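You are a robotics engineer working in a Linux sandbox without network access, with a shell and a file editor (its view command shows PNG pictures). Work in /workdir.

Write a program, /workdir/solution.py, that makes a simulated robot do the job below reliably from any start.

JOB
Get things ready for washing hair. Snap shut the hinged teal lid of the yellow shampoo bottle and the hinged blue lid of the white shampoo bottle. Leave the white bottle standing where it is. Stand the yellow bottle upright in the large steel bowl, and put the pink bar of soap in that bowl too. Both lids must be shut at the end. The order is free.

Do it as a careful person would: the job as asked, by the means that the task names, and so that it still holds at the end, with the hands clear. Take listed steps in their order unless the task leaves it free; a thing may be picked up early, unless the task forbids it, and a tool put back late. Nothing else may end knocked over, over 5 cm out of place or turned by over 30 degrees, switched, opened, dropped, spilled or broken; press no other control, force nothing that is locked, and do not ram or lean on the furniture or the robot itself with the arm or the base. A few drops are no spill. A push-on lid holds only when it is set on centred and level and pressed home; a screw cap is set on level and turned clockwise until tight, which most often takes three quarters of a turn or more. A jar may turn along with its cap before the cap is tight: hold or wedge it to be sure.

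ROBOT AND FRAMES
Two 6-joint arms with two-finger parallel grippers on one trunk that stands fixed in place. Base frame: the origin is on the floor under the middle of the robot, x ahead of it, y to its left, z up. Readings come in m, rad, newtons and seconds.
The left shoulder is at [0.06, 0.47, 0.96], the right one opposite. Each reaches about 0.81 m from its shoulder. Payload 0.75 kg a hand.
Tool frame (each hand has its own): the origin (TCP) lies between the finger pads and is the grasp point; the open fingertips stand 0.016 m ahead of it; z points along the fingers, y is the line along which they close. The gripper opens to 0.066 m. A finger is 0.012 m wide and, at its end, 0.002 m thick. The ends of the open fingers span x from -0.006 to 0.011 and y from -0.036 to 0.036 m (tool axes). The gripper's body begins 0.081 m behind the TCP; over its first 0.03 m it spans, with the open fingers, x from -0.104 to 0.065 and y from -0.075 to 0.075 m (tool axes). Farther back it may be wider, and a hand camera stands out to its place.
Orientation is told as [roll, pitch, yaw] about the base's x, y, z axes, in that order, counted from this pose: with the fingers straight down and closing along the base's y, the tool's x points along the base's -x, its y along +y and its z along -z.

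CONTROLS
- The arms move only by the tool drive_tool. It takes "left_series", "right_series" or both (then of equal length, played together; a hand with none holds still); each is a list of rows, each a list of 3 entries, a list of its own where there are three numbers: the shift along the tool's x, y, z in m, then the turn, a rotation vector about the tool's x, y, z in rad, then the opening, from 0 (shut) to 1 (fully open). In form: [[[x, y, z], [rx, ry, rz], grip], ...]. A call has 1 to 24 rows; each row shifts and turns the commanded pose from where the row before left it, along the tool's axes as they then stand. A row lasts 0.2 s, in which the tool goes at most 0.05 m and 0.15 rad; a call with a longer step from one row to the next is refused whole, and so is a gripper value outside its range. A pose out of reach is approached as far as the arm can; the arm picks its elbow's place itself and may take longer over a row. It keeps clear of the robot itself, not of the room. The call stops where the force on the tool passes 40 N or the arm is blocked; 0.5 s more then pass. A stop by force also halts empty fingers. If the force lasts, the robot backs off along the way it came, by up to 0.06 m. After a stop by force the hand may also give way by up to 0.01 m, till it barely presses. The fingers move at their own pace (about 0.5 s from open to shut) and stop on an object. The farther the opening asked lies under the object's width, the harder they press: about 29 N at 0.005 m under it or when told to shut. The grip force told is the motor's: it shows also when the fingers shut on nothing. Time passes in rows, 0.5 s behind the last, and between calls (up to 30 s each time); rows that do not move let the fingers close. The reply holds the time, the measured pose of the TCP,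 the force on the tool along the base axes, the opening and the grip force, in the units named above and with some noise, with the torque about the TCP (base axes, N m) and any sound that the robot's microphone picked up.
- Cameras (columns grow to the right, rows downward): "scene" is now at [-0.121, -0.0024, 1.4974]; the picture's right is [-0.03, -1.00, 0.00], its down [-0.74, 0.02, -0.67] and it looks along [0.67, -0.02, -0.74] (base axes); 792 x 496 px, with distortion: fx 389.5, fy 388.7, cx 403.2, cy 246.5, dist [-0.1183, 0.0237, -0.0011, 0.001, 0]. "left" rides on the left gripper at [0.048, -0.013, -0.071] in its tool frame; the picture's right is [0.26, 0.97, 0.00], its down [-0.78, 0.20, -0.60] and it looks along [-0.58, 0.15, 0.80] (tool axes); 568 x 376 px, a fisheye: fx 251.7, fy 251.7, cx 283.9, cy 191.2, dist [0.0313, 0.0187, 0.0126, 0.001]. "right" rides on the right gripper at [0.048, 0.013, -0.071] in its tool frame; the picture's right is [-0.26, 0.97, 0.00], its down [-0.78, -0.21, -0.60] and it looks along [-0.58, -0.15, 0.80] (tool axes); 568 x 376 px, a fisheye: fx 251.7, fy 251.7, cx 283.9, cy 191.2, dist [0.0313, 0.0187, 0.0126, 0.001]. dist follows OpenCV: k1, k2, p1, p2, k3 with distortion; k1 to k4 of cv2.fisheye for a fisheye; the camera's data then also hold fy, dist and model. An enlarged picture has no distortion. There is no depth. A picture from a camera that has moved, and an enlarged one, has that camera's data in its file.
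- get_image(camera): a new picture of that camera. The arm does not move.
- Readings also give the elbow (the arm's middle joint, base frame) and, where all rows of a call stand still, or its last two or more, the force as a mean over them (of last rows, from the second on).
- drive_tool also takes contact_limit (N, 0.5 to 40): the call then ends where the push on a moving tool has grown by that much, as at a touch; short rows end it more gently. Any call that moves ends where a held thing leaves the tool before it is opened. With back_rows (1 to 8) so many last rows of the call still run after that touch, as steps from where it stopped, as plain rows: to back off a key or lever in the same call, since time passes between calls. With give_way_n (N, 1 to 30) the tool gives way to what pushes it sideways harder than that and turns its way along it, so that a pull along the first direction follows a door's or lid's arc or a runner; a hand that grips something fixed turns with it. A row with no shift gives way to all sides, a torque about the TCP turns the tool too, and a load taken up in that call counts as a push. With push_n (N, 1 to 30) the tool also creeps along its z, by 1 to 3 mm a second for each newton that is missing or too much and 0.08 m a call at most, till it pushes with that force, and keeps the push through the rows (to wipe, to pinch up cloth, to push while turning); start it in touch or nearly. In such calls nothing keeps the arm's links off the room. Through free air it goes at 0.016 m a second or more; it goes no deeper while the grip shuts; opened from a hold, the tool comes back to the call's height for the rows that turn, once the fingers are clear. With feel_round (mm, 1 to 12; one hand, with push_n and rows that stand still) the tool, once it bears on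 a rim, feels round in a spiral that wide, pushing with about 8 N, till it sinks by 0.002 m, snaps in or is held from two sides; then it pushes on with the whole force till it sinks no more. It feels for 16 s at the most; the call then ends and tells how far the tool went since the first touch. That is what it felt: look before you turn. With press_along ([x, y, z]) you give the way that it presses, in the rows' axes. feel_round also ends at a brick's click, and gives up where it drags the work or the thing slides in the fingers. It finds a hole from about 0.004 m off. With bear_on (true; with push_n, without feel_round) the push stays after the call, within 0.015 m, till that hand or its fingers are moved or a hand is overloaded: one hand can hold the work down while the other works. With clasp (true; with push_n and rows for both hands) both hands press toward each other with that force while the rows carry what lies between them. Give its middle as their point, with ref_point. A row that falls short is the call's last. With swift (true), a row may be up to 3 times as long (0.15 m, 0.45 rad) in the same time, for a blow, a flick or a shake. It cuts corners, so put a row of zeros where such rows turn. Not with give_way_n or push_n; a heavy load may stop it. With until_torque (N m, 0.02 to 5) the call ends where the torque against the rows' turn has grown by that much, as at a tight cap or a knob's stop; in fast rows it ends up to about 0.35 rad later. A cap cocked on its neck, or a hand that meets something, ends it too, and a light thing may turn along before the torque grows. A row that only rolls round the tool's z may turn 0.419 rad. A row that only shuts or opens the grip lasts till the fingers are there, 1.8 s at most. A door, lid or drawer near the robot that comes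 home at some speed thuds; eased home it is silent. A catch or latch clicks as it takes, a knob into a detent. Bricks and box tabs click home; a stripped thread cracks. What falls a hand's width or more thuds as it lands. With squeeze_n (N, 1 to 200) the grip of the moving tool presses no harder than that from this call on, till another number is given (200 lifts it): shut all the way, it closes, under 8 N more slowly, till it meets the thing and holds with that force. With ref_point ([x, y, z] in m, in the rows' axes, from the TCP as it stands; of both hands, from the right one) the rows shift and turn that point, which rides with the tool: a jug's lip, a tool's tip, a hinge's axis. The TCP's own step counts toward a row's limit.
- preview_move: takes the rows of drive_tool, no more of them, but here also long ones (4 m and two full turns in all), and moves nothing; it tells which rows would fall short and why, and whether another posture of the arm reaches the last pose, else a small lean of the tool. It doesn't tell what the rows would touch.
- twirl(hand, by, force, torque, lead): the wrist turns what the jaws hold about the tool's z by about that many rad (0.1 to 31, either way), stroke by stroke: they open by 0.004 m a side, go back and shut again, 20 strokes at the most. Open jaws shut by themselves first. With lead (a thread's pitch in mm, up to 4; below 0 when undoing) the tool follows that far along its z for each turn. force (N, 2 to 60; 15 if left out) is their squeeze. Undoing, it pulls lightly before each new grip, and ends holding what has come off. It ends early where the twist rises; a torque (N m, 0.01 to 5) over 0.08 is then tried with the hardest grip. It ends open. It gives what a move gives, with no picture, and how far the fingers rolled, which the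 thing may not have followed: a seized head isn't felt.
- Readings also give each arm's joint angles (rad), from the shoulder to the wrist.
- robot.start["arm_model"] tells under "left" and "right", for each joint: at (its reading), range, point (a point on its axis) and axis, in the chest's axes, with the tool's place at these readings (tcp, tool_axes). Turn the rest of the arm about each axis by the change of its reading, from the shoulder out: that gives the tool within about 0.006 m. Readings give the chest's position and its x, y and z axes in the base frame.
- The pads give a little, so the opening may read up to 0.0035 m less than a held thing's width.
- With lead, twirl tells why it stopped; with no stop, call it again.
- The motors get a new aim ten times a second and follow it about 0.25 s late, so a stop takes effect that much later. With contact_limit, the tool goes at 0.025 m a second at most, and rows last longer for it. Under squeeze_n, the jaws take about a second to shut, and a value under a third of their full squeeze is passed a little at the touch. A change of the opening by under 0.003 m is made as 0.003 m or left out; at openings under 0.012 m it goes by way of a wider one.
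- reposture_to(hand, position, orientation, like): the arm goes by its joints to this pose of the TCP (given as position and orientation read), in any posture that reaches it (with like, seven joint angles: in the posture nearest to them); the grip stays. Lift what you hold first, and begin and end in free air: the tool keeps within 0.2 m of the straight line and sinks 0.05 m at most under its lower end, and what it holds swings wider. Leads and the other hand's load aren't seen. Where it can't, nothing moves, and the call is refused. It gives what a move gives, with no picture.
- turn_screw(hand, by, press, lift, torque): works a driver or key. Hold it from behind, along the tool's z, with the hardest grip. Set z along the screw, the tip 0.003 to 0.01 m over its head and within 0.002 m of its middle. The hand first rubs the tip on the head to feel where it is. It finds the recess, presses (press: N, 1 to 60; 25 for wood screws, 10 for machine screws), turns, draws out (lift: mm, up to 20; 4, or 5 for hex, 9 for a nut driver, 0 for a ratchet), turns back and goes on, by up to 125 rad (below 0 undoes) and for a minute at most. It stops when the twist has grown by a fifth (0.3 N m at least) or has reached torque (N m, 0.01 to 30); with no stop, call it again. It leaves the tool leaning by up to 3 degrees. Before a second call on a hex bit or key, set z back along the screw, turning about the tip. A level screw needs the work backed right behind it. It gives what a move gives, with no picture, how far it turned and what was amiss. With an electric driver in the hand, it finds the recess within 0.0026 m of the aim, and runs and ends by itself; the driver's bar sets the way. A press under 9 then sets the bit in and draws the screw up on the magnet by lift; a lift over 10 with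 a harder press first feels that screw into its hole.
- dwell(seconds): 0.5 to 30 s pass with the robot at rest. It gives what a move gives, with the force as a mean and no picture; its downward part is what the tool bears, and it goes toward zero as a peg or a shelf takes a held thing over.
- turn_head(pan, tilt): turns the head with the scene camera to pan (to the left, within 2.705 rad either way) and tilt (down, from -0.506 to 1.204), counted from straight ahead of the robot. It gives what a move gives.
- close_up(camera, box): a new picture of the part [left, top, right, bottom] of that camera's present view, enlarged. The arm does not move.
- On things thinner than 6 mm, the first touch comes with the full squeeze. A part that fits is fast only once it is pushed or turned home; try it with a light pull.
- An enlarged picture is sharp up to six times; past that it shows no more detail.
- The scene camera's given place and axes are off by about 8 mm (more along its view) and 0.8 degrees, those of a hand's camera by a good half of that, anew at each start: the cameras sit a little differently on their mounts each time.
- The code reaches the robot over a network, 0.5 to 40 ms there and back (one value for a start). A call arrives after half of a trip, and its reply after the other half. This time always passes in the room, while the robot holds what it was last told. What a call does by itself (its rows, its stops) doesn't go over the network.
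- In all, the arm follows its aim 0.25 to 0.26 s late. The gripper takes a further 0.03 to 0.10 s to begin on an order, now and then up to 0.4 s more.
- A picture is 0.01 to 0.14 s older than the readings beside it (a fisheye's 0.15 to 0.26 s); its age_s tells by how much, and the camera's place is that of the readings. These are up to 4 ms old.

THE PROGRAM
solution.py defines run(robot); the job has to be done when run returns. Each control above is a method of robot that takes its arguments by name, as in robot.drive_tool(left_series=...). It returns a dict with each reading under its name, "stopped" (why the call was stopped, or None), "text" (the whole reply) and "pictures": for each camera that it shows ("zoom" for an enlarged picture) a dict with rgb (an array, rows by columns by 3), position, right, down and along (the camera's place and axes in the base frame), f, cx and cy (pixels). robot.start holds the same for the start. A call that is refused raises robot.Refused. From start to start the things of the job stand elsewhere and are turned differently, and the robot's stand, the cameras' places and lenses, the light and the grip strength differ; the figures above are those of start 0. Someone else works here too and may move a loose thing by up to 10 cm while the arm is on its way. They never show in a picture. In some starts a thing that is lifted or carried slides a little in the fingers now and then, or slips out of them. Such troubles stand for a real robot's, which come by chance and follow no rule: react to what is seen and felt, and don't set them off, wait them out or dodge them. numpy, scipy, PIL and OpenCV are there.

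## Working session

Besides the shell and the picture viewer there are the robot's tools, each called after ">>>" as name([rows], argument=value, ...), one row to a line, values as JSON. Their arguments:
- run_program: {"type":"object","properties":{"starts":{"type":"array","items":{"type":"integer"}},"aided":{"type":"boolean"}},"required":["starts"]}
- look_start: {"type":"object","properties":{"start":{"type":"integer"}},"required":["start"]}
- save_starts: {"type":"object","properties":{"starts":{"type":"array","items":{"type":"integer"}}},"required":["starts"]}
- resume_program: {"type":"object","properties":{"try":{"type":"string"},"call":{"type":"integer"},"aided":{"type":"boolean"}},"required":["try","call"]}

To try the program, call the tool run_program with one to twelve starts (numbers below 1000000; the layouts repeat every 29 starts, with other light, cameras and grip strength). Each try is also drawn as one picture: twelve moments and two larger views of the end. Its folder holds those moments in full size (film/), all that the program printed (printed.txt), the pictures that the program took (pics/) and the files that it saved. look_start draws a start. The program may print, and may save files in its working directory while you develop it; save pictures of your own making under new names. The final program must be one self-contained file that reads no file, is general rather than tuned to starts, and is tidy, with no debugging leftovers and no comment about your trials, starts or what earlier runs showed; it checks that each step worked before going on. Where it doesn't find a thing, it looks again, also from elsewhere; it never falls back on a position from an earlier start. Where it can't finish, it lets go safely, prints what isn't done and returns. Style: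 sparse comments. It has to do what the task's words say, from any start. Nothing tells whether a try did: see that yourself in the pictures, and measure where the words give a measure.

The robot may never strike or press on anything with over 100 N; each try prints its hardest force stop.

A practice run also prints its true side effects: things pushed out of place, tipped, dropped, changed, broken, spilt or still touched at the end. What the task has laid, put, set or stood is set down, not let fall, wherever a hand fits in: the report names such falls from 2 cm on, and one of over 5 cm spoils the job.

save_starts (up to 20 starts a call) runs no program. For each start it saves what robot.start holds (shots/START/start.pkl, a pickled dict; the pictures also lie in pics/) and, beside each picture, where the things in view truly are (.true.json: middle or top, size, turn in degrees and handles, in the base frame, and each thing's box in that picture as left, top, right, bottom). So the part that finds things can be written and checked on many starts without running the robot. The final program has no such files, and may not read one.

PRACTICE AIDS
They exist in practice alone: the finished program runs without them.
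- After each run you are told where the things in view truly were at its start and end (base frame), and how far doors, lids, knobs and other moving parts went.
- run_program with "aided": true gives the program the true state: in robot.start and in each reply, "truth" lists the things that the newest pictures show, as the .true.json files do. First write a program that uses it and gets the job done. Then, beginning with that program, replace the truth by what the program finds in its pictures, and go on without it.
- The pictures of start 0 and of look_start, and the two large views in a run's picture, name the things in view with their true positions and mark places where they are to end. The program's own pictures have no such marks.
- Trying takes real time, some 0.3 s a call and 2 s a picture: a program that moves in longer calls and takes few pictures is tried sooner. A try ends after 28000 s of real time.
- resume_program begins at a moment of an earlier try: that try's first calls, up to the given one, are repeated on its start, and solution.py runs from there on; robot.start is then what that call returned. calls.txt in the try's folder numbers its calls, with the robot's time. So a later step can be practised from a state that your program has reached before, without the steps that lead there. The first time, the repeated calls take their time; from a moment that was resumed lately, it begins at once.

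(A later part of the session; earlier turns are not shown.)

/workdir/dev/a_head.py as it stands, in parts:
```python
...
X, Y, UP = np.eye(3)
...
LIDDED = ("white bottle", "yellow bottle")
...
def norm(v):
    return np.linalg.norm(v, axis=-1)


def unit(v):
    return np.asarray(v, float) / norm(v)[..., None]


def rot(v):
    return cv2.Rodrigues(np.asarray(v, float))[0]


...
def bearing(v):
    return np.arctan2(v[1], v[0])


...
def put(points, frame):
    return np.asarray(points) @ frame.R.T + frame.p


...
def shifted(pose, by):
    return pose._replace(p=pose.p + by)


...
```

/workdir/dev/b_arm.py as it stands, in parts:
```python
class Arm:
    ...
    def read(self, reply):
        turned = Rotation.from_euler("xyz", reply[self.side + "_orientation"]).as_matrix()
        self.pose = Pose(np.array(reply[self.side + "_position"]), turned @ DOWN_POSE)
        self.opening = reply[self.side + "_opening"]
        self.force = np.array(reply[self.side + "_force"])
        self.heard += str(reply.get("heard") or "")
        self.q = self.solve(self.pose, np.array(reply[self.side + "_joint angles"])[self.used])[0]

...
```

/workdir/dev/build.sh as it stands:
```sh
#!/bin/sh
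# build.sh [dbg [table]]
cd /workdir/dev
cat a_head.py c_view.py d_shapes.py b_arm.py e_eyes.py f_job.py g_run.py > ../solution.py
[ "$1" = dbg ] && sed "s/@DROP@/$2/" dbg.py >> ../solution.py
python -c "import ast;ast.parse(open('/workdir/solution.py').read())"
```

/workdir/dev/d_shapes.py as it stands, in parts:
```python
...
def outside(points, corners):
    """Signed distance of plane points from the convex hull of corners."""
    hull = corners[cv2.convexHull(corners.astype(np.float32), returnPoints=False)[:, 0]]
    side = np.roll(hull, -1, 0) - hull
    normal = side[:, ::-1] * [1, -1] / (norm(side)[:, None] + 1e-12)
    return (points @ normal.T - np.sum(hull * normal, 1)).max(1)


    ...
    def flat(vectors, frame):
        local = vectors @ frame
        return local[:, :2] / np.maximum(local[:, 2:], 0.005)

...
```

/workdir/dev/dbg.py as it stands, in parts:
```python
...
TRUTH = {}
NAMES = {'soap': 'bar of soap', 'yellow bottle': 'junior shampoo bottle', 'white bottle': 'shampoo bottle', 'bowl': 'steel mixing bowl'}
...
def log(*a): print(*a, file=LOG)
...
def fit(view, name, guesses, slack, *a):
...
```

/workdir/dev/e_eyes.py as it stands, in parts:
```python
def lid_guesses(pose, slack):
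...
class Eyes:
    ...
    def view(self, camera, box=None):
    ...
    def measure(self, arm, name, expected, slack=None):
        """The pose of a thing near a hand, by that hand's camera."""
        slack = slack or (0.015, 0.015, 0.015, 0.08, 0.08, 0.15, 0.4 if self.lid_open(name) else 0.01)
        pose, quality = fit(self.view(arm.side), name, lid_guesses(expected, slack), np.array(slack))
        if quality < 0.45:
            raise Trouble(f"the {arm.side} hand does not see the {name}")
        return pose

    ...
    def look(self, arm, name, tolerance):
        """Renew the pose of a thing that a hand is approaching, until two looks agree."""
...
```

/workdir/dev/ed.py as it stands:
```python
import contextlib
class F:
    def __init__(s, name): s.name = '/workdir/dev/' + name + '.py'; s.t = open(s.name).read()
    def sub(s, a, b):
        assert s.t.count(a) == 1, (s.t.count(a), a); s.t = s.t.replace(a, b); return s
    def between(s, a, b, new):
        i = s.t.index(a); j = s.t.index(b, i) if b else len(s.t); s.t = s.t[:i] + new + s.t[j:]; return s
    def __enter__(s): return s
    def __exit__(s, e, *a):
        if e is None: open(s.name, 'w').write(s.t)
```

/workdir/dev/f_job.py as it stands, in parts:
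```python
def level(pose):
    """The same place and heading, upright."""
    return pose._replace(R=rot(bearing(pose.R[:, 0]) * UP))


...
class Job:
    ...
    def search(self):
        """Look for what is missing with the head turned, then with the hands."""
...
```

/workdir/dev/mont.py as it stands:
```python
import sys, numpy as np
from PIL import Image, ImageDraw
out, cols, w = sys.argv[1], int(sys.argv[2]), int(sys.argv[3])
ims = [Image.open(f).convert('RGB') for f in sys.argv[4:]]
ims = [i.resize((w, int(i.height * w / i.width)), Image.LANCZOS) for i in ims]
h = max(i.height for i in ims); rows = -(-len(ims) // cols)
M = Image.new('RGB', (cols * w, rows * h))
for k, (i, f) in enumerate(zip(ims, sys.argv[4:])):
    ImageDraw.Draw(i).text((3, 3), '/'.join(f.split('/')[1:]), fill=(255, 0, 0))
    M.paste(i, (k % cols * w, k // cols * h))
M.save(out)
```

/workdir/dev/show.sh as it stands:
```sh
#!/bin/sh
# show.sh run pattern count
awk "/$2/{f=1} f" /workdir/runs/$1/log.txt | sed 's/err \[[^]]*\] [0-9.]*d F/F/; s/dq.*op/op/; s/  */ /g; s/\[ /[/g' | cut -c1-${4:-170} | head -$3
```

```bash
cd /workdir/runs; python ../dev/mont.py /workdir/m.png 3 568 032_start157/fit17.jpg 032_start157/fit25.jpg 032_start157/fit21.jpg 032_start158/fit25.jpg 032_start158/fit27.jpg 032_start158/fit35.jpg; cd ../dev; ./show.sh 032_start158 '> shut white' 44 170 | grep -E 'fit|TROUBLE|> (shut|sweep|press)|lid' | head -30
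```

```text
> shut white bottle
> sweep white bottle
 fit4 white bottle q=0.97 p [0.576 -0.287 1.034] yaw 1 up [1.1 -0.8] lid 97 moved [13.6 4.3 -11.7] | err [-4.1 2.9 -10.5] 1.2d lid 100.0 0.1s
 fit5 white bottle q=0.98 p [0.576 -0.288 1.034] yaw 1 up [1.4 -1.2] lid 98 moved [0.1 -0.5 -0.3] | err [-3.9 2.4 -10.8] 1.0d lid 100.0 0.1s
 fit6 white bottle q=0.95 p [0.577 -0.291 1.035] yaw -0 up [7.3 -3.1] lid 105 moved [0.5 -3.4 1. ] | err [-3.4 -0.9 -9.9] -0.5d lid 100.0 0.1s
 #15 r t=19.1 to [0.55 -0.324 1.077] F [-11. -4. -2.] q [1.78 -0.71 0.54 0.89] op 0.066 w[0.588, -0.29, 0.948] y90 t5 wlid 88.1
 fit7 white bottle q=0.84 p [0.592 -0.292 1.043] yaw 1 up [10.3 -1.3] lid 94 moved [15.5 -0.9 8. ] | err [-3.9 -0.9 -3.9] 1.2d lid 88.1 0.1s
 #17 r t=22.1 to [0.51 -0.323 1.052] F [15. 8. 2.] q [1.97 -0.88 0.52 1.11] op 0.066 w[0.58, -0.29, 0.947] y90 t0 wlid 77.3
< sweep TROUBLE the white bottle's lid does not follow the finger
< shut TROUBLE the white bottle's lid does not follow the finger
 fit8 white bottle q=0.97 p [0.572 -0.295 1.038] yaw -2 up [6.9 -2.6] lid 86 moved [-4.1 -4.5 2.9] | err [-8.5 -5.5 -7. ] -2.0d lid 77.3 0.1s
 fit9 yellow bottle q=0.96 p [0.567 0.285 1.05 ] yaw 14 up [0.5 -0.5] lid 110 moved [-0.7 -0.3 0.6] | err [-9.9 -2.4 5.4] -0.2d lid 110.0 0.1s
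 fit10 soap q=1.00 p [0.45 0.212 0.874] yaw 52 up [-0.1 -2.3] lid 0 moved [-2.1 -0.8 2.6] | err [-13.4 -0.7 8.5] 1.8d lid 0 0.0s
> shut white bottle
> sweep white bottle
 fit11 white bottle q=0.84 p [0.576 -0.286 1.039] yaw 1 up [3.9 -1.5] lid 80 moved [3.5 9.9 1.3] | err [-5. 4.4 -5.7] 0.7d lid 77.3 0.1s
 fit12 white bottle q=0.86 p [0.576 -0.287 1.039] yaw 1 up [3. -1.2] lid 79 moved [-0.3 -1.3 0.1] | err [-5.3 3. -5.6] 1.2d lid 77.3 0.1s
 fit13 white bottle q=0.89 p [0.577 -0.29 1.034] yaw 0 up [9.9 -2. ] lid 88 moved [1.7 -3.3 -5.7] | err [-3.6 -0.3 -11.3] 0.2d lid 77.3 0.1s
 #30 r t=37.0 to [0.552 -0.257 1.08 ] F [-15. -8. -5.] q [1.63 -0.81 0.69 1.07] op 0.066 wlid 58.0
 fit14 white bottle q=0.77 p [0.579 -0.292 1.035] yaw -2 up [14.5 -3.7] lid 73 moved [1.3 -1.4 1.4] | err [-2.3 -1.7 -9.9] -1.7d lid 58.0 0.1s
 #32 r t=38.7 to [0.57 -0.257 1.069] F [-14. -7. -2.] q [1.59 -0.81 0.66 1.06] op 0.066 wlid 4.7
 #33 r t=40.0 to [0.549 -0.257 1.115] F [-0. -2. -10.] q [1.54 -0.72 0.77 0.95] op 0.066 wlid 4.9
> press white bottle
 fit15 white bottle q=1.00 p [0.58 -0.286 1.045] yaw 2 up [6.1 -1.5] lid 11 moved [2.1 4.7 11.8] | err [-1.5 4.4 0.5] 2.4d lid 4.9 0.1s
 fit16 white bottle q=1.00 p [0.579 -0.286 1.046] yaw 3 up [4.1 -1.8] lid 10 moved [-0.5 0.1 0.7] | err [-2. 4.5 1.2] 2.5d lid 4.9 0.1s
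 fit17 white bottle q=0.97 p [0.58 -0.288 1.044] yaw 3 up [2.4 -1.4] lid 9 moved [0.8 -2.3 -1.8] | err [-1.2 2.2 -0.6] 2.9d lid 4.9 0.1s
```

View /workdir/m.png

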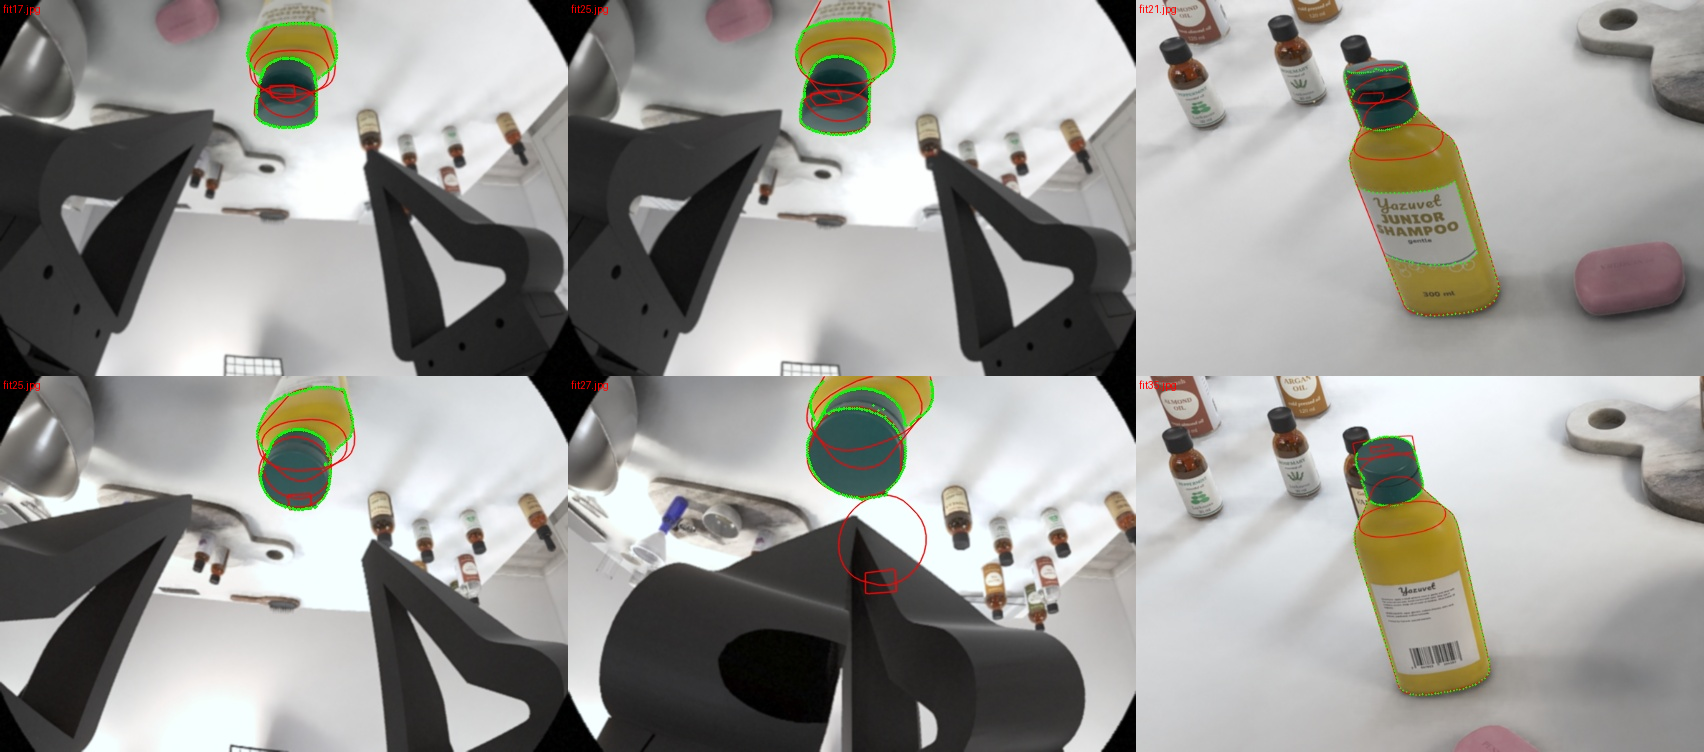

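```bash
cd /workdir/dev; cp e_eyes.py /tmp/e_eyes_old.py; cp d_shapes.py /tmp/d_shapes_old.py; cat > /tmp/e.py <<'EOF'
from ed import F
with F('d_shapes') as f:
    f.sub('''            edge = edge[depth * outside(edge, edge) > -0.002]
        if len(edge) >= 20:
''', '''            edge = edge[depth * outside(edge, edge) > -0.002]
        if len(edge) >= 20 and colour == "yellow" and view.fisheye:
            # From close by, an edge that faces the foot is that of the label.
            cap, below = flat(put([0 * UP, -0.06 * UP], guesses[0]) - view.position, frame)
            edge = edge[depth * outside(edge + 0.01 / depth * unit(below - cap), edge) < 0.005]
        if len(edge) >= 20:
''')
with F('e_eyes') as f:
    f.between('def lid_guesses(pose, slack):', 'def hunches', '''def turned_round(pose):
    return pose._replace(R=pose.R @ rot(np.pi * UP))


''')
    f.sub('self.touched, self.snapped = {}, set()', 'self.touched, self.swung, self.snapped = {}, set(), set()')
    f.sub('''    def rim_places(self, view):''', '''    def lid_guesses(self, name, pose, slack):
        if slack[6] < 0.1:
            return [pose]
        guesses = [pose._replace(lid=lid) for lid in (0.1, 0.9, 1.8)]
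        if pose.lid < 0.1 and name not in self.swung:
            # A lid that looked shut has not shown on which side its hinge is.
            guesses.append(turned_round(guesses[-1]))
        return guesses

    def rim_places(self, view):''')
    f.sub('earlier = lid_guesses(known, slack) if', 'earlier = self.lid_guesses(name, known, slack) if')
    f.sub('lid_guesses(expected, slack), np.array(slack))', 'self.lid_guesses(name, expected, slack), np.array(slack))')
    f.sub('''            if pose:
                self.things[name] = pose
''', '''            if pose and name in self.swung and name in self.things and pose.lid < 0.7:
                pose = turned_round(pose) if pose.R[:, 0] @ self.things[name].R[:, 0] < -0.7 else pose
            if pose:
                self.things[name] = pose
''')
    f.sub('''            last = self.things[name]
            pose = self.things[name] = self.measure(arm, name, last)
''', '''            last = self.things[name]
            standing = name in LIDDED and lean(last) < 0.35
            pose = self.things[name] = self.measure(arm, name, level(last) if standing else last)
''')
with F('f_job') as f:
    f.between('def level(pose):', 'def hand_at', '')
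    f.sub('''        self.eyes.snapped.discard(name)
''', '''        self.eyes.snapped.discard(name)
        self.eyes.swung.add(name)
''')
    f.sub('''self.eyes.look(arm, name, 0.04).lid > 0.65:''', '''self.eyes.look(arm, name, 0.04).lid > 0.65 + 0.08 * self.attempt:''')
    f.sub('''self.eyes.measure(arm, name, self.things[name]).lid > 1.4''', '''self.eyes.measure(arm, name, level(self.things[name])).lid > 1.4''')
with F('a_head') as f:
    f.sub('''def lean(pose):''', '''def level(pose):
    """The same place and heading, upright."""
    return pose._replace(R=rot(bearing(pose.R[:, 0]) * UP))


def lean(pose):''')
with F('dbg') as f:
    f.sub("    if pose is None: log(", """    if view.fisheye and name != 'soap':
        st = sys._getframe(); callers = []
        while st: callers.append(st.f_code.co_name); st = st.f_back
        t = TRUTH.get(NAMES[name]) or {}
        d = {k: v for k, v in vars(view).items() if k not in ('hsv', 'bowl')}; d['rgb'] = d['rgb'].astype(np.float16)
        pickle.dump(dict(view=d, name=name, guesses=[tuple(g) for g in guesses], slack=slack, truth=tp, tilt=t.get('tilt'), callers=[c for c in callers if c != 'g'][1:4]), open(f'fit{COUNT[0]:02d}.pkl', 'wb'))
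    if pose is None: log(""")
EOF
PYTHONPATH=. python /tmp/e.py; ./build.sh dbg; cat offline.py
```

```text
import sys, pickle, time, types
sys.path.insert(0, '/workdir/dev')
for f in ('a_head', 'c_view', 'd_shapes', 'b_arm', 'e_eyes', 'f_job'): exec(open(f'/workdir/dev/{f}.py').read())
from lay import layout
np.set_printoptions(precision=3, suppress=True, linewidth=220)
def make(s):
    st = pickle.load(open(f'/workdir/shots/{s}/start.pkl', 'rb')); st['pictures'] = {}
    job = Job(types.SimpleNamespace(start=st)); T = layout(s)
    Yb, S = T['junior shampoo bottle'], T['bar of soap']
    job.things.update({'bowl': Pose(np.r_[T['steel mixing bowl']['centre'][:2], RIM], np.eye(3)),
        'white bottle': Pose(np.array(T['shampoo bottle flip lid']['pivot']) + [.021, 0, -.001], np.eye(3), 1.75),
        'yellow bottle': Pose(np.r_[Yb['centre'][:2], 1.045], rot(np.radians(Yb['yaw'] - 90) * UP), 1.92),
        'soap': Pose(np.array(S['centre']), rot(np.radians(S['yaw']) * UP))})
    return job
import json, glob
def load(path):
    path = path.replace('.png', ''); d = json.load(open(path + '.json')); d['rgb'] = cv2.imread(path + '.png')[:, :, ::-1]; return d
```

>>> run_program(starts=[157,158,161,162,163,164], aided=true)

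```text
start 157: the program ran to its end; ended at 180 s after 134 calls; force stops 0; side effects: none; picture: runs/033_start157/film.png
truly, at the start (base frame, m): shampoo bottle flip lid middle [0.502, -0.24, 1.066], turned to 100.0 degrees (shut 0.0, open 150.0); junior shampoo bottle flip lid middle [0.55, 0.326, 1.064], turned to 110.0 degrees (shut 0.0, open 150.0); junior shampoo bottle middle [0.519, 0.324, 0.947], turned -87.0 degrees; steel mixing bowl middle [0.456, -0.056, 0.912], turned 180.0 degrees; bar of soap middle [0.525, 0.178, 0.865], turned 102.0 degrees; shampoo bottle middle [0.53, -0.24, 0.947], turned 90.0 degrees
truly, at the end (base frame, m): shampoo bottle flip lid middle [0.53, -0.24, 1.05], turned to -0.0 degrees (shut 0.0, open 150.0); junior shampoo bottle flip lid middle [0.475, -0.045, 1.054], turned to -0.0 degrees (shut 0.0, open 150.0); junior shampoo bottle middle [0.476, -0.044, 0.951], turned -65.0 degrees; steel mixing bowl middle [0.456, -0.056, 0.912], turned 180.0 degrees; bar of soap middle [0.433, -0.074, 0.869], turned 128.0 degrees
truly, parts that move: shampoo bottle flip lid turns from 0 (shut) to 150 (open) degrees: 100 at the start, -0 to 100 on the way, -0 at the end; junior shampoo bottle flip lid turns from 0 (shut) to 150 (open) degrees: 110 at the start, -0 to 110 on the way, -0 at the end; right table drawer slides from 0 (shut) to 320 (open) mm: 0 at the start, 0 to 0 on the way, 0 at the end; left bulb wall of the blue bottle slides from 0 (shut) to 4 (open) mm: -0 at the start, -0 to -0 on the way, -0 at the end; left table drawer slides from 0 (shut) to 320 (open) mm: 0 at the start, 0 to 0 on the way, 0 at the end; left bulb wall of the serum bottle slides from 0 (shut) to 4 (open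) mm: -0 at the start, -0 to -0 on the way, -0 at the end; right bulb wall of the blue bottle slides from 0 (shut) to 4 (open) mm: -0 at the start, -0 to -0 on the way, -0 at the end
Trouble: the soap is not where it was
Done.

start 158: the program ran to its end; ended at 194 s after 153 calls; force stops 0; side effects: none; picture: runs/033_start158/film.png
truly, at the start (base frame, m): shampoo bottle flip lid middle [0.552, -0.29, 1.066], turned to 100.0 degrees (shut 0.0, open 150.0); junior shampoo bottle flip lid middle [0.546, 0.279, 1.064], turned to 110.0 degrees (shut 0.0, open 150.0); junior shampoo bottle middle [0.577, 0.287, 0.947], turned 104.0 degrees; steel mixing bowl middle [0.511, -0.101, 0.912], turned -86.0 degrees; bar of soap middle [0.463, 0.213, 0.865], turned -130.0 degrees; shampoo bottle middle [0.58, -0.29, 0.947], turned 90.0 degrees
truly, at the end (base frame, m): shampoo bottle flip lid middle [0.58, -0.29, 1.05], turned to -0.0 degrees (shut 0.0, open 150.0); junior shampoo bottle flip lid middle [0.499, -0.082, 1.054], turned to -0.0 degrees (shut 0.0, open 150.0); junior shampoo bottle middle [0.498, -0.082, 0.951], turned 56.0 degrees; steel mixing bowl middle [0.511, -0.101, 0.912], turned -86.0 degrees; bar of soap middle [0.535, -0.118, 0.869], turned -125.0 degrees
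truly, parts that move: shampoo bottle flip lid turns from 0 (shut) to 150 (open) degrees: 100 at the start, 0 to 100 on the way, -0 at the end; junior shampoo bottle flip lid turns from 0 (shut) to 150 (open) degrees: 110 at the start, -0 to 110 on the way, -0 at the end; right table drawer slides from 0 (shut) to 320 (open) mm: 0 at the start, 0 to 0 on the way, 0 at the end; left bulb wall of the blue bottle slides from 0 (shut) to 4 (open) mm: -0 at the start, -0 to -0 on the way, -0 at the end; right bulb wall of the blue bottle slides from 0 (shut) to 4 (open) mm: -0 at the start, -0 to -0 on the way, -0 at the end; left table drawer slides from 0 (shut) to 320 (open) mm: 0 at the start, 0 to 0 on the way, 0 at the end; left bulb wall of the serum bottle slides from 0 (shut) to 4 (open) mm: -0 at the start, -0 to -0 on the way, -0 at the end; right bulb wall of the serum bottle slides from 0 (shut) to 4 (open) mm: -0 at the start, -0 to -0 on the way, -0 at the end
Trouble: the left arm did not get there: it fell short
Done.

start 161: the program ran to its end; ended at 157 s after 127 calls; force stops 0; side effects: none; picture: runs/033_start161/film.png
truly, at the start (base frame, m): shampoo bottle flip lid middle [0.452, -0.29, 1.066], turned to 100.0 degrees (shut 0.0, open 150.0); junior shampoo bottle flip lid middle [0.518, 0.294, 1.064], turned to 110.0 degrees (shut 0.0, open 150.0); junior shampoo bottle middle [0.548, 0.286, 0.947], turned 74.0 degrees; steel mixing bowl middle [0.42, -0.079, 0.912], turned -176.0 degrees; bar of soap middle [0.349, 0.168, 0.865], turned -110.0 degrees; shampoo bottle middle [0.48, -0.29, 0.947], turned 90.0 degrees
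truly, at the end (base frame, m): shampoo bottle flip lid middle [0.48, -0.29, 1.05], turned to -0.0 degrees (shut 0.0, open 150.0); junior shampoo bottle flip lid middle [0.447, -0.058, 1.054], turned to -0.0 degrees (shut 0.0, open 150.0); junior shampoo bottle middle [0.447, -0.058, 0.951], turned 120.0 degrees; steel mixing bowl middle [0.42, -0.079, 0.912], turned -175.0 degrees; bar of soap middle [0.414, -0.099, 0.869], turned -49.0 degrees; shampoo bottle middle [0.48, -0.29, 0.947], turned 90.0 degrees
truly, parts that move: shampoo bottle flip lid turns from 0 (shut) to 150 (open) degrees: 100 at the start, -0 to 100 on the way, -0 at the end; junior shampoo bottle flip lid turns from 0 (shut) to 150 (open) degrees: 110 at the start, -0 to 110 on the way, -0 at the end; right table drawer slides from 0 (shut) to 320 (open) mm: 0 at the start, 0 to 0 on the way, 0 at the end; right bulb wall of the blue bottle slides from 0 (shut) to 4 (open) mm: -0 at the start, -0 to -0 on the way, -0 at the end; left bulb wall of the blue bottle slides from 0 (shut) to 4 (open) mm: -0 at the start, -0 to -0 on the way, -0 at the end; left table drawer slides from 0 (shut) to 320 (open) mm: 0 at the start, 0 to 0 on the way, 0 at the end; left bulb wall of the serum bottle slides from 0 (shut) to 4 (open) mm: -0 at the start, -0 to -0 on the way, -0 at the end; right bulb wall of the serum bottle slides from 0 (shut) to 4 (open) mm: -0 at the start, -0 to -0 on the way, -0 at the end
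Done.

start 162: the program ran to its end; ended at 170 s after 135 calls; force stops 0; side effects: none; picture: runs/033_start162/film.png
truly, at the start (base frame, m): shampoo bottle flip lid middle [0.552, -0.19, 1.066], turned to 100.0 degrees (shut 0.0, open 150.0); junior shampoo bottle flip lid middle [0.544, 0.215, 1.064], turned to 110.0 degrees (shut 0.0, open 150.0); junior shampoo bottle middle [0.573, 0.228, 0.947], turned 114.0 degrees; steel mixing bowl middle [0.534, 0.034, 0.912], turned -176.0 degrees; bar of soap middle [0.454, 0.273, 0.865], turned 135.0 degrees
truly, at the end (base frame, m): shampoo bottle flip lid middle [0.581, -0.19, 1.05], turned to -0.0 degrees (shut 0.0, open 150.0); junior shampoo bottle flip lid middle [0.553, 0.052, 1.054], turned to -0.0 degrees (shut 0.0, open 150.0); junior shampoo bottle middle [0.553, 0.052, 0.951], turned 138.0 degrees; steel mixing bowl middle [0.534, 0.034, 0.912], turned -176.0 degrees; bar of soap middle [0.521, 0.012, 0.869], turned 142.0 degrees
truly, parts that move: shampoo bottle flip lid turns from 0 (shut) to 150 (open) degrees: 100 at the start, -0 to 100 on the way, -0 at the end; junior shampoo bottle flip lid turns from 0 (shut) to 150 (open) degrees: 110 at the start, -0 to 110 on the way, -0 at the end; right table drawer slides from 0 (shut) to 320 (open) mm: 0 at the start, 0 to 0 on the way, 0 at the end; left bulb wall of the blue bottle slides from 0 (shut) to 4 (open) mm: -0 at the start, -0 to -0 on the way, -0 at the end; left table drawer slides from 0 (shut) to 320 (open) mm: 0 at the start, 0 to 0 on the way, 0 at the end; right bulb wall of the blue bottle slides from 0 (shut) to 4 (open) mm: -0 at the start, -0 to -0 on the way, -0 at the end
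Done.

start 163: the program ran to its end; ended at 195 s after 146 calls; force stops 0; side effects: none; picture: runs/033_start163/film.png
truly, at the start (base frame, m): shampoo bottle flip lid middle [0.602, -0.24, 1.066], turned to 100.0 degrees (shut 0.0, open 150.0); junior shampoo bottle flip lid middle [0.631, 0.308, 1.064], turned to 110.0 degrees (shut 0.0, open 150.0); junior shampoo bottle middle [0.634, 0.277, 0.947], turned 5.0 degrees; steel mixing bowl middle [0.602, -0.018, 0.912], turned 3.0 degrees; bar of soap middle [0.487, 0.325, 0.865], turned -114.0 degrees
truly, at the end (base frame, m): shampoo bottle flip lid middle [0.63, -0.24, 1.05], turned to -0.0 degrees (shut 0.0, open 150.0); junior shampoo bottle flip lid middle [0.587, 0.0, 1.054], turned to -0.0 degrees (shut 0.0, open 150.0); junior shampoo bottle middle [0.587, 0.0, 0.951], turned 45.0 degrees; steel mixing bowl middle [0.604, -0.017, 0.912], turned 3.0 degrees; bar of soap middle [0.627, -0.034, 0.869], turned -129.0 degrees
truly, parts that move: shampoo bottle flip lid turns from 0 (shut) to 150 (open) degrees: 100 at the start, -0 to 100 on the way, -0 at the end; junior shampoo bottle flip lid turns from 0 (shut) to 150 (open) degrees: 110 at the start, -0 to 110 on the way, -0 at the end; right table drawer slides from 0 (shut) to 320 (open) mm: 0 at the start, 0 to 0 on the way, 0 at the end; left table drawer slides from 0 (shut) to 320 (open) mm: 0 at the start, 0 to 0 on the way, 0 at the end; left bulb wall of the serum bottle slides from 0 (shut) to 4 (open) mm: -0 at the start, -0 to -0 on the way, -0 at the end; right bulb wall of the blue bottle slides from 0 (shut) to 4 (open) mm: -0 at the start, -0 to -0 on the way, -0 at the end; left bulb wall of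 the blue bottle slides from 0 (shut) to 4 (open) mm: -0 at the start, -0 to -0 on the way, -0 at the end
Done.

start 164: the program ran to its end; ended at 186 s after 145 calls; force stops 0; side effects: none; picture: runs/033_start164/film.png
truly, at the start (base frame, m): shampoo bottle flip lid middle [0.552, -0.19, 1.066], turned to 100.0 degrees (shut 0.0, open 150.0); junior shampoo bottle flip lid middle [0.501, 0.271, 1.064], turned to 110.0 degrees (shut 0.0, open 150.0); junior shampoo bottle middle [0.529, 0.285, 0.947], turned 116.0 degrees; steel mixing bowl middle [0.536, 0.058, 0.912], turned -177.0 degrees; bar of soap middle [0.433, 0.309, 0.865], turned 114.0 degrees
truly, at the end (base frame, m): shampoo bottle flip lid middle [0.58, -0.19, 1.05], turned to -0.0 degrees (shut 0.0, open 150.0); junior shampoo bottle flip lid middle [0.56, 0.069, 1.054], turned to -0.0 degrees (shut 0.0, open 150.0); junior shampoo bottle middle [0.56, 0.069, 0.951], turned 122.0 degrees; steel mixing bowl middle [0.536, 0.058, 0.912], turned -177.0 degrees; bar of soap middle [0.513, 0.04, 0.869], turned 129.0 degrees
truly, parts that move: shampoo bottle flip lid turns from 0 (shut) to 150 (open) degrees: 100 at the start, -0 to 100 on the way, -0 at the end; junior shampoo bottle flip lid turns from 0 (shut) to 150 (open) degrees: 110 at the start, -0 to 110 on the way, -0 at the end; right table drawer slides from 0 (shut) to 320 (open) mm: 0 at the start, 0 to 0 on the way, 0 at the end; left bulb wall of the blue bottle slides from 0 (shut) to 4 (open) mm: -0 at the start, -0 to -0 on the way, -0 at the end; left table drawer slides from 0 (shut) to 320 (open) mm: 0 at the start, 0 to 0 on the way, 0 at the end; right bulb wall of the blue bottle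 slides from 0 (shut) to 4 (open) mm: -0 at the start, -0 to -0 on the way, -0 at the end
Trouble: the yellow bottle's lid has not swung over
Done.
```

```bash
cd /workdir/dev; grep -B4 -A1 -m1 TROUBLE ../runs/033_start158/log.txt | sed 's/  */ /g' | cut -c1-420; echo; grep -B13 -A6 -m1 TROUBLE ../runs/033_start164/log.txt | sed 's/  */ /g' | cut -c1-170
```

```text
< plan_meeting 0.9s ((-0.8266333179929609), (Pose(p=([0.539, 0.014, 1.141]), R=([[ 0.985, 0. , 0.174], [ 0.174, -0. , -0.985], [-0. , 1. , -0. ]]), lid=0.0), Pose(p=([-0.016, -0. , -0.007]), R=([[-0.94 , 0. , 0.342], [ 0. , -1. , 0. ], [ 0.342, 0. , 0.94 ]]), lid=0.0)))
> hand_over
 ?? call 82 left hand out of reach, approached as far as the arm can: row 23 (row 23: the arm can't take that pose from this posture; short by 0.005 m and 0.035 rad) [ 0.52 0.29 0. 1.06 -0.68 0.03 -1. ] [-0.27 -0.44 0. 1.52 0.02 2.06 -0.26]
 ?? call 83 left hand out of reach, approached as far as the arm can: row 1 (row 1: the arm can't take that pose from this posture; short by 0.019 m and 0.105 rad) [ 0.53 0.29 0. 1.07 -0.66 0.03 -1.02] [-0.27 -0.44 0. 1.52 0.02 2.06 -0.26]
< hand_over TROUBLE the left arm did not get there: it fell short
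< deliver_soap TROUBLE the left arm did not get there: it fell short

 fit15 yellow bottle q=0.93 p [0.529 0.303 1.029] yaw 30 up [4.3 4.9] lid 110 moved [3.9 3.2 5.8] | err [ -1. 17.5 -16.1] 3.9d lid 110.0 0.2s
 fit16 yellow bottle q=0.94 p [0.529 0.303 1.029] yaw 30 up [4.2 4.9] lid 110 moved [-0.2 -0.2 0.4] | err [ -1.2 17.3 -15.7] 3.8d lid 110.0 0.1s
 #42 l t=51.6 to [0.461 0.304 1.048] err [-0.3 -0.3 1.6] 0.4d F [-11. 8. -2.] q [ 1.96 -1.05 0.95 1.5 ] dq 0.00 op 0.066 
 #43 l t=54.2 to [0.496 0.324 1.073] err [ 0.8 -0.1 -1.1] 0.4d F [-9. 4. -2.] q [ 1.84 -0.97 0.91 1.32] dq 0.01 op 0.066 y[0.536, 0.288, 0.948] y116 t4 ylid 84.7
 fit17 yellow bottle q=0.74 p [0.544 0.303 1.035] yaw 29 up [7. 6.6] lid 78 moved [15.1 0.9 6. ] | err [ -0.1 12.2 -11.8] 2.9d lid 84.7 0.2s
 #45 l t=55.9 to [0.512 0.333 1.062] err [ 1.7 -0. 0.3] 0.6d F [-11. 5. -1.] q [ 1.83 -0.98 0.85 1.31] dq 0.02 op 0.066 y[0.545, 0.292, 0.949] y116 t10
 #46 l t=57.2 to [0.494 0.326 1.107] err [-2.8 1.2 0.7] 0.4d F [ 1. 1. -8.] q [ 1.77 -0.91 0.98 1.21] dq 0.01 op 0.066 y[0.533, 0.287, 0.948] y116 t3 ylid 81.7
> press yellow bottle
> plan_press yellow bottle
< plan_press 0.1s [[-0.853 0.337 0.398] [ 0.305 0.942 -0.142] [-0.423 0. -0.906]]
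 #47 l t=61.0 to [0.496 0.318 1.111] err [ 1.6 -0. 0.6] 0.2d F [-6. 1. 0.] q [ 1.37 0.01 1.26 -0.01] dq 0.01 op 0.066 y[0.529, 0.285, 0.947] y116 t0
 fit18 yellow bottle q=0.87 p [0.526 0.282 1.043] yaw 29 up [2.3 4.9] lid 82 moved [ -2.5 -20.6 13.4] | err [-2.7 -3.3 -2.3] 2.6d lid 81.7 0.2s
 fit19 yellow bottle q=0.88 p [0.526 0.282 1.043] yaw 28 up [2.1 4.9] lid 82 moved [ 0.2 0.1 -0. ] | err [-2.5 -3.2 -2.3] 2.3d lid 81.7 0.2s
< press TROUBLE the yellow bottle's lid has not swung over
< shut TROUBLE the yellow bottle's lid has not swung over
> take_stock
 #50 l t=63.9 to [0.468 0.329 1.179] err [-0.7 0.1 -0.8] 0.4d F [ 1. 1. -9.] q [ 1.22 0. 1.47 -0.01] dq 0.01 op 0.066 
 #51 l t=67.0 to [0.25 0.52 1.2 ] err [-0.4 -1.7 0.1] 0.4d F [ 9. 1. 10.] q [ 1.5 0.01 2.06 -0.26] dq 0.01 op 0.066 
 fit20 white bottle q=1.00 p [ 0.574 -0.189 1.049] yaw -4 up [0.8 0.9] lid 4 moved [-4.7 1.3 1. ] | err [-5.9 0.6 3.5] -3.9d lid -0.0 0.1s
 fit21 yellow bottle q=1.00 p [0.523 0.285 1.041] yaw 26 up [0.9 1.1] lid 83 moved [-3.1 3.3 -1.5] | err [-5.6 0. -3.8] -0.1d lid 81.7 0.2s
```

```bash
cd /workdir/dev; cat > an_lid.py <<'EOF'
import sys, glob, re, numpy as np, collections
# error of the lid angle in the hand's fits, per step and bottle
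for pat in sys.argv[1:]:
    D = collections.defaultdict(list)
    for f in sorted(glob.glob('/workdir/runs/' + pat + '/log.txt')):
        step = None
        for l in open(f):
            m = re.match(r'> (sweep|press|take_stock|take_bottle|stand_bottle|take_soap)', l)
            if m: step = m.group(1)
            m = re.search(r'fit(\d+) (\w+) bottle q=([\d.]+).*up \[([^]]*)\] lid (\d+).*err \[([^]]*)\] (-?[\d.]+)d lid (-?[\d.]+)', l)
            if m and step in ('sweep', 'press'):
                D[step, m.group(2)].append([float(m.group(5)) - float(m.group(8)), np.hypot(*map(float, m.group(4).split())), float(m.group(3)), abs(float(m.group(7)))])
    print(pat)
    for k, v in sorted(D.items()):
        v = np.array(v); print('  ', k, len(v), 'lid err p5/50/95/max', np.percentile(v[:, 0], [5, 50, 95, 100]).round(0), 'lean p50/95', np.percentile(v[:, 1], [50, 95]).round(1), 'q p5', np.percentile(v[:, 2], 5).round(2), 'yaw p95', np.percentile(v[:, 3], 95).round(0))
EOF
python an_lid.py '028*' '029*' '032*' '033*'
```

```text
028*
   ('press', 'white') 33 lid err p5/50/95/max [1. 4. 4. 5.] lean p50/95 [3.8 5.5] q p5 0.98 yaw p95 6.0
   ('press', 'yellow') 38 lid err p5/50/95/max [-1.  3.  6. 18.] lean p50/95 [ 3.2 13.7] q p5 0.75 yaw p95 8.0
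   ('sweep', 'white') 46 lid err p5/50/95/max [-6. -1.  8. 14.] lean p50/95 [3.4 9.2] q p5 0.8 yaw p95 4.0
   ('sweep', 'yellow') 49 lid err p5/50/95/max [-3. -1.  3.  6.] lean p50/95 [ 4.3 10.1] q p5 0.68 yaw p95 5.0
029*
   ('press', 'white') 27 lid err p5/50/95/max [2. 3. 4. 5.] lean p50/95 [2.9 7.1] q p5 0.98 yaw p95 5.0
   ('press', 'yellow') 30 lid err p5/50/95/max [ 2.  4. 13. 17.] lean p50/95 [ 2.5 10.8] q p5 0.77 yaw p95 5.0
   ('sweep', 'white') 41 lid err p5/50/95/max [-6. -1.  3.  8.] lean p50/95 [2.2 7.1] q p5 0.84 yaw p95 4.0
   ('sweep', 'yellow') 37 lid err p5/50/95/max [-3. -0.  3.  3.] lean p50/95 [3.7 5. ] q p5 0.7 yaw p95 4.0
032*
   ('press', 'white') 34 lid err p5/50/95/max [1. 3. 5. 6.] lean p50/95 [3.3 4.8] q p5 0.94 yaw p95 5.0
   ('press', 'yellow') 49 lid err p5/50/95/max [-4.  4. 19. 95.] lean p50/95 [ 2.8 14.8] q p5 0.72 yaw p95 9.0
   ('sweep', 'white') 51 lid err p5/50/95/max [-12.  -1.  11.  15.] lean p50/95 [ 3.2 10.3] q p5 0.76 yaw p95 4.0
   ('sweep', 'yellow') 43 lid err p5/50/95/max [-2.  0.  3.  4.] lean p50/95 [3.1 5.4] q p5 0.68 yaw p95 5.0
033*
   ('press', 'white') 14 lid err p5/50/95/max [1. 3. 4. 4.] lean p50/95 [1.7 2.6] q p5 0.99 yaw p95 4.0
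   ('press', 'yellow') 19 lid err p5/50/95/max [-0.  4.  6.  6.] lean p50/95 [4.3 5.9] q p5 0.86 yaw p95 6.0
   ('sweep', 'white') 24 lid err p5/50/95/max [-5. -0.  4. 10.] lean p50/95 [2.4 6.6] q p5 0.88 yaw p95 2.0
   ('sweep', 'yellow') 28 lid err p5/50/95/max [-2.  0.  4.  5.] lean p50/95 [5.3 7.4] q p5 0.69 yaw p95 4.0
```

```bash
cd /workdir/dev; cat > an_drift.py <<'EOF'
import sys, glob, re, numpy as np, collections
V = lambda s: np.array(list(map(float, s.split())))
D = collections.defaultdict(list); S = []
for f in sorted(sum([glob.glob('/workdir/runs/' + p + '/log.txt') for p in sys.argv[1:]], [])):
    L = open(f).read().split('\n')
    for i, l in enumerate(L):
        if not l.startswith('> sweep'): continue
        name = l.split()[2]; looks = []; tcp = None; tip = 0; n = 0; plan = ''; lids = []
        for l in L[i + 1:]:
            if l.startswith(('> press', '< sweep')): break
            if l.startswith('< plan_sweep'): plan = [float(x) for x in re.findall(r'\((-?[\d.]+)\)', l)]
            m = re.search(r'to \[([^]]*)\] err \[([^]]*)\]', l)
            if m: tcp = V(m.group(1)) + V(m.group(2)) / 1e3
            m = re.search(name[0] + r'\[[^]]*\] y-?\d+ t(\d+)', l)
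            if m: tip = max(tip, int(m.group(1)))
            m = re.search(name[0] + r'lid (-?[\d.]+)', l)
            if m: lids.append(round(float(m.group(1))))
            m = re.search(r'fit.* p \[([^]]*)\] yaw (-?\d+) up \[([^]]*)\].*moved \[([^]]*)\]', l)
            if m:
                if looks and np.allclose(looks[-1][0], tcp): looks.pop()
                looks.append((tcp, V(m.group(1)), np.radians(V(m.group(3))), np.radians(float(m.group(2))), V(m.group(4))))
        if len(looks) < 3: continue
        (t0, p0, u0, _, _), (t1, p1, u1, yaw, _) = looks[:2]
        u = u1; w = np.array([-u[1], u[0], 0]); pred = -np.cross(w, t1 - t0)
        D[name].append(np.r_[pred, p1 - p0] * 1e3)
        low = ((p1 - t1)[:2] @ u) * 1e3
        S.append((tip, f.split('/')[-2], name, f'off {np.degrees(abs((plan[0] - yaw + np.pi) % (2 * np.pi) - np.pi)):.0f}', f'low {low:.1f} zdrift {(p1 - p0)[2] * 1e3:.0f}', lids, 'moved', np.linalg.norm(looks[2][4][:2]).round(0)))
for k, v in D.items():
    v = np.array(v); print(k, len(v), 'z: corr %.2f slope %.2f' % (np.corrcoef(v[:, 2], v[:, 5])[0, 1], np.polyfit(v[:, 2], v[:, 5], 1)[0]), 'mean/sd obs', v[:, 5].mean().round(1), v[:, 5].std().round(1), 'resid', (v[:, 5] - v[:, 2]).mean().round(1), (v[:, 5] - v[:, 2]).std().round(1))
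for s in sorted(S, reverse=True)[:22]: print(*s)
print(collections.Counter(s[0] for s in S))
print('moved when no tip:', np.percentile([s[-1] for s in S if s[0] <= 1], [50, 90, 100]))
EOF
python an_drift.py '028*' '029*' '030*' '031*' '032*' '033*'
```

```text
white 46 z: corr 0.48 slope 0.46 mean/sd obs 0.5 2.5 resid -0.8 2.7
yellow 46 z: corr 0.75 slope 0.73 mean/sd obs 0.0 2.6 resid -0.2 1.9
10 033_start164 yellow off 12 low 7.6 zdrift 6 [85, 82] moved 15.0
5 032_start158 white off 0 low 13.5 zdrift 1 [88, 77] moved 16.0
0 033_start164 yellow off 12 low 8.5 zdrift 5 [50, 4, 5] moved 6.0
0 033_start164 white off 6 low 2.1 zdrift 0 [61, 5] moved 2.0
0 033_start163 yellow off 28 low -5.2 zdrift -3 [61, 12, 11] moved 1.0
0 033_start163 white off 22 low 1.5 zdrift 2 [59, 5, 5] moved 1.0
0 033_start162 yellow off 9 low 1.7 zdrift -2 [54, 12] moved 2.0
0 033_start162 white off 6 low 0.9 zdrift -1 [63, 14] moved 3.0
0 033_start161 yellow off 5 low -1.4 zdrift -4 [58, 9, 7] moved 2.0
0 033_start161 white off 4 low 3.2 zdrift -2 [59, 5] moved 1.0
0 033_start158 yellow off 1 low -1.2 zdrift -2 [56, 5] moved 3.0
0 033_start158 white off 0 low 11.8 zdrift 1 [55, 5, 5] moved 1.0
0 033_start157 yellow off 79 low -0.3 zdrift -2 [54, 20, 20] moved 2.0
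0 033_start157 white off 7 low -1.6 zdrift -2 [58, 10, 10] moved 1.0
0 032_start160 yellow off 28 low 1.5 zdrift 1 [55, 5, 5] moved 1.0
0 032_start160 white off 2 low 1.6 zdrift -1 [63, 19] moved 3.0
0 032_start159 yellow off 2 low 2.3 zdrift 0 [57, 16, 15] moved 4.0
0 032_start159 white off 8 low 4.8 zdrift 4 [59, 5, 5] moved 5.0
0 032_start158 yellow off 1 low -1.5 zdrift -1 [55, 10, 9] moved 3.0
0 032_start158 white off 1 low 16.8 zdrift -5 [58, 5, 5] moved 2.0
0 032_start157 yellow off 79 low -0.4 zdrift -1 [56, 22] moved 1.0
0 032_start157 white off 6 low -1.2 zdrift -2 [58, 12] moved 1.0
Counter({0: 90, 5: 1, 10: 1})
moved when no tip: [ 2.5  5.  10. ]
```

```bash
cd /workdir/dev; cat > /tmp/e.py <<'EOF'
from ed import F
with F('e_eyes') as f:
    f.sub('''            last = self.things[name]
            standing = name in LIDDED and lean(last) < 0.35
            pose = self.things[name] = self.measure(arm, name, level(last) if standing else last)
''', '''            last = self.things[name]
            pose = self.things[name] = self.sight(arm, name)
''')
    f.sub('''    def measure_load(self, arm, sag):''', '''    def sight(self, arm, name):
        """Measure a thing anew. A standing bottle seems to lean as far as the hand is askew; allow for that."""
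        last = self.things[name]
        if name not in LIDDED or lean(last) > FALLEN:
            return self.measure(arm, name, last)
        pose = self.measure(arm, name, level(last))
        return shifted(pose, 0.8 * np.cross(np.cross(pose.R[:, 2], UP), pose.p - arm.pose.p))

    def measure_load(self, arm, sag):''')
with F('a_head') as f:
    f.sub('HANDOVER_COST = 0.9\n', 'FALLEN = 0.35\nHANDOVER_COST = 0.9\n')
with F('f_job') as f:
    f.sub('lean(self.things["yellow bottle"]) > 0.35', 'lean(self.things["yellow bottle"]) > FALLEN')
    f.sub('''        if self.eyes.measure(arm, name, level(self.things[name])).lid > 1.4:
''', '''        midway = self.eyes.sight(arm, name)
        tipping = norm((midway.p - self.things[name].p)[:2]) > 0.008
        if midway.lid > (1.15 if tipping else 1.4):
''')
EOF
PYTHONPATH=. python /tmp/e.py; ./build.sh dbg
```

```text
(no output)
```

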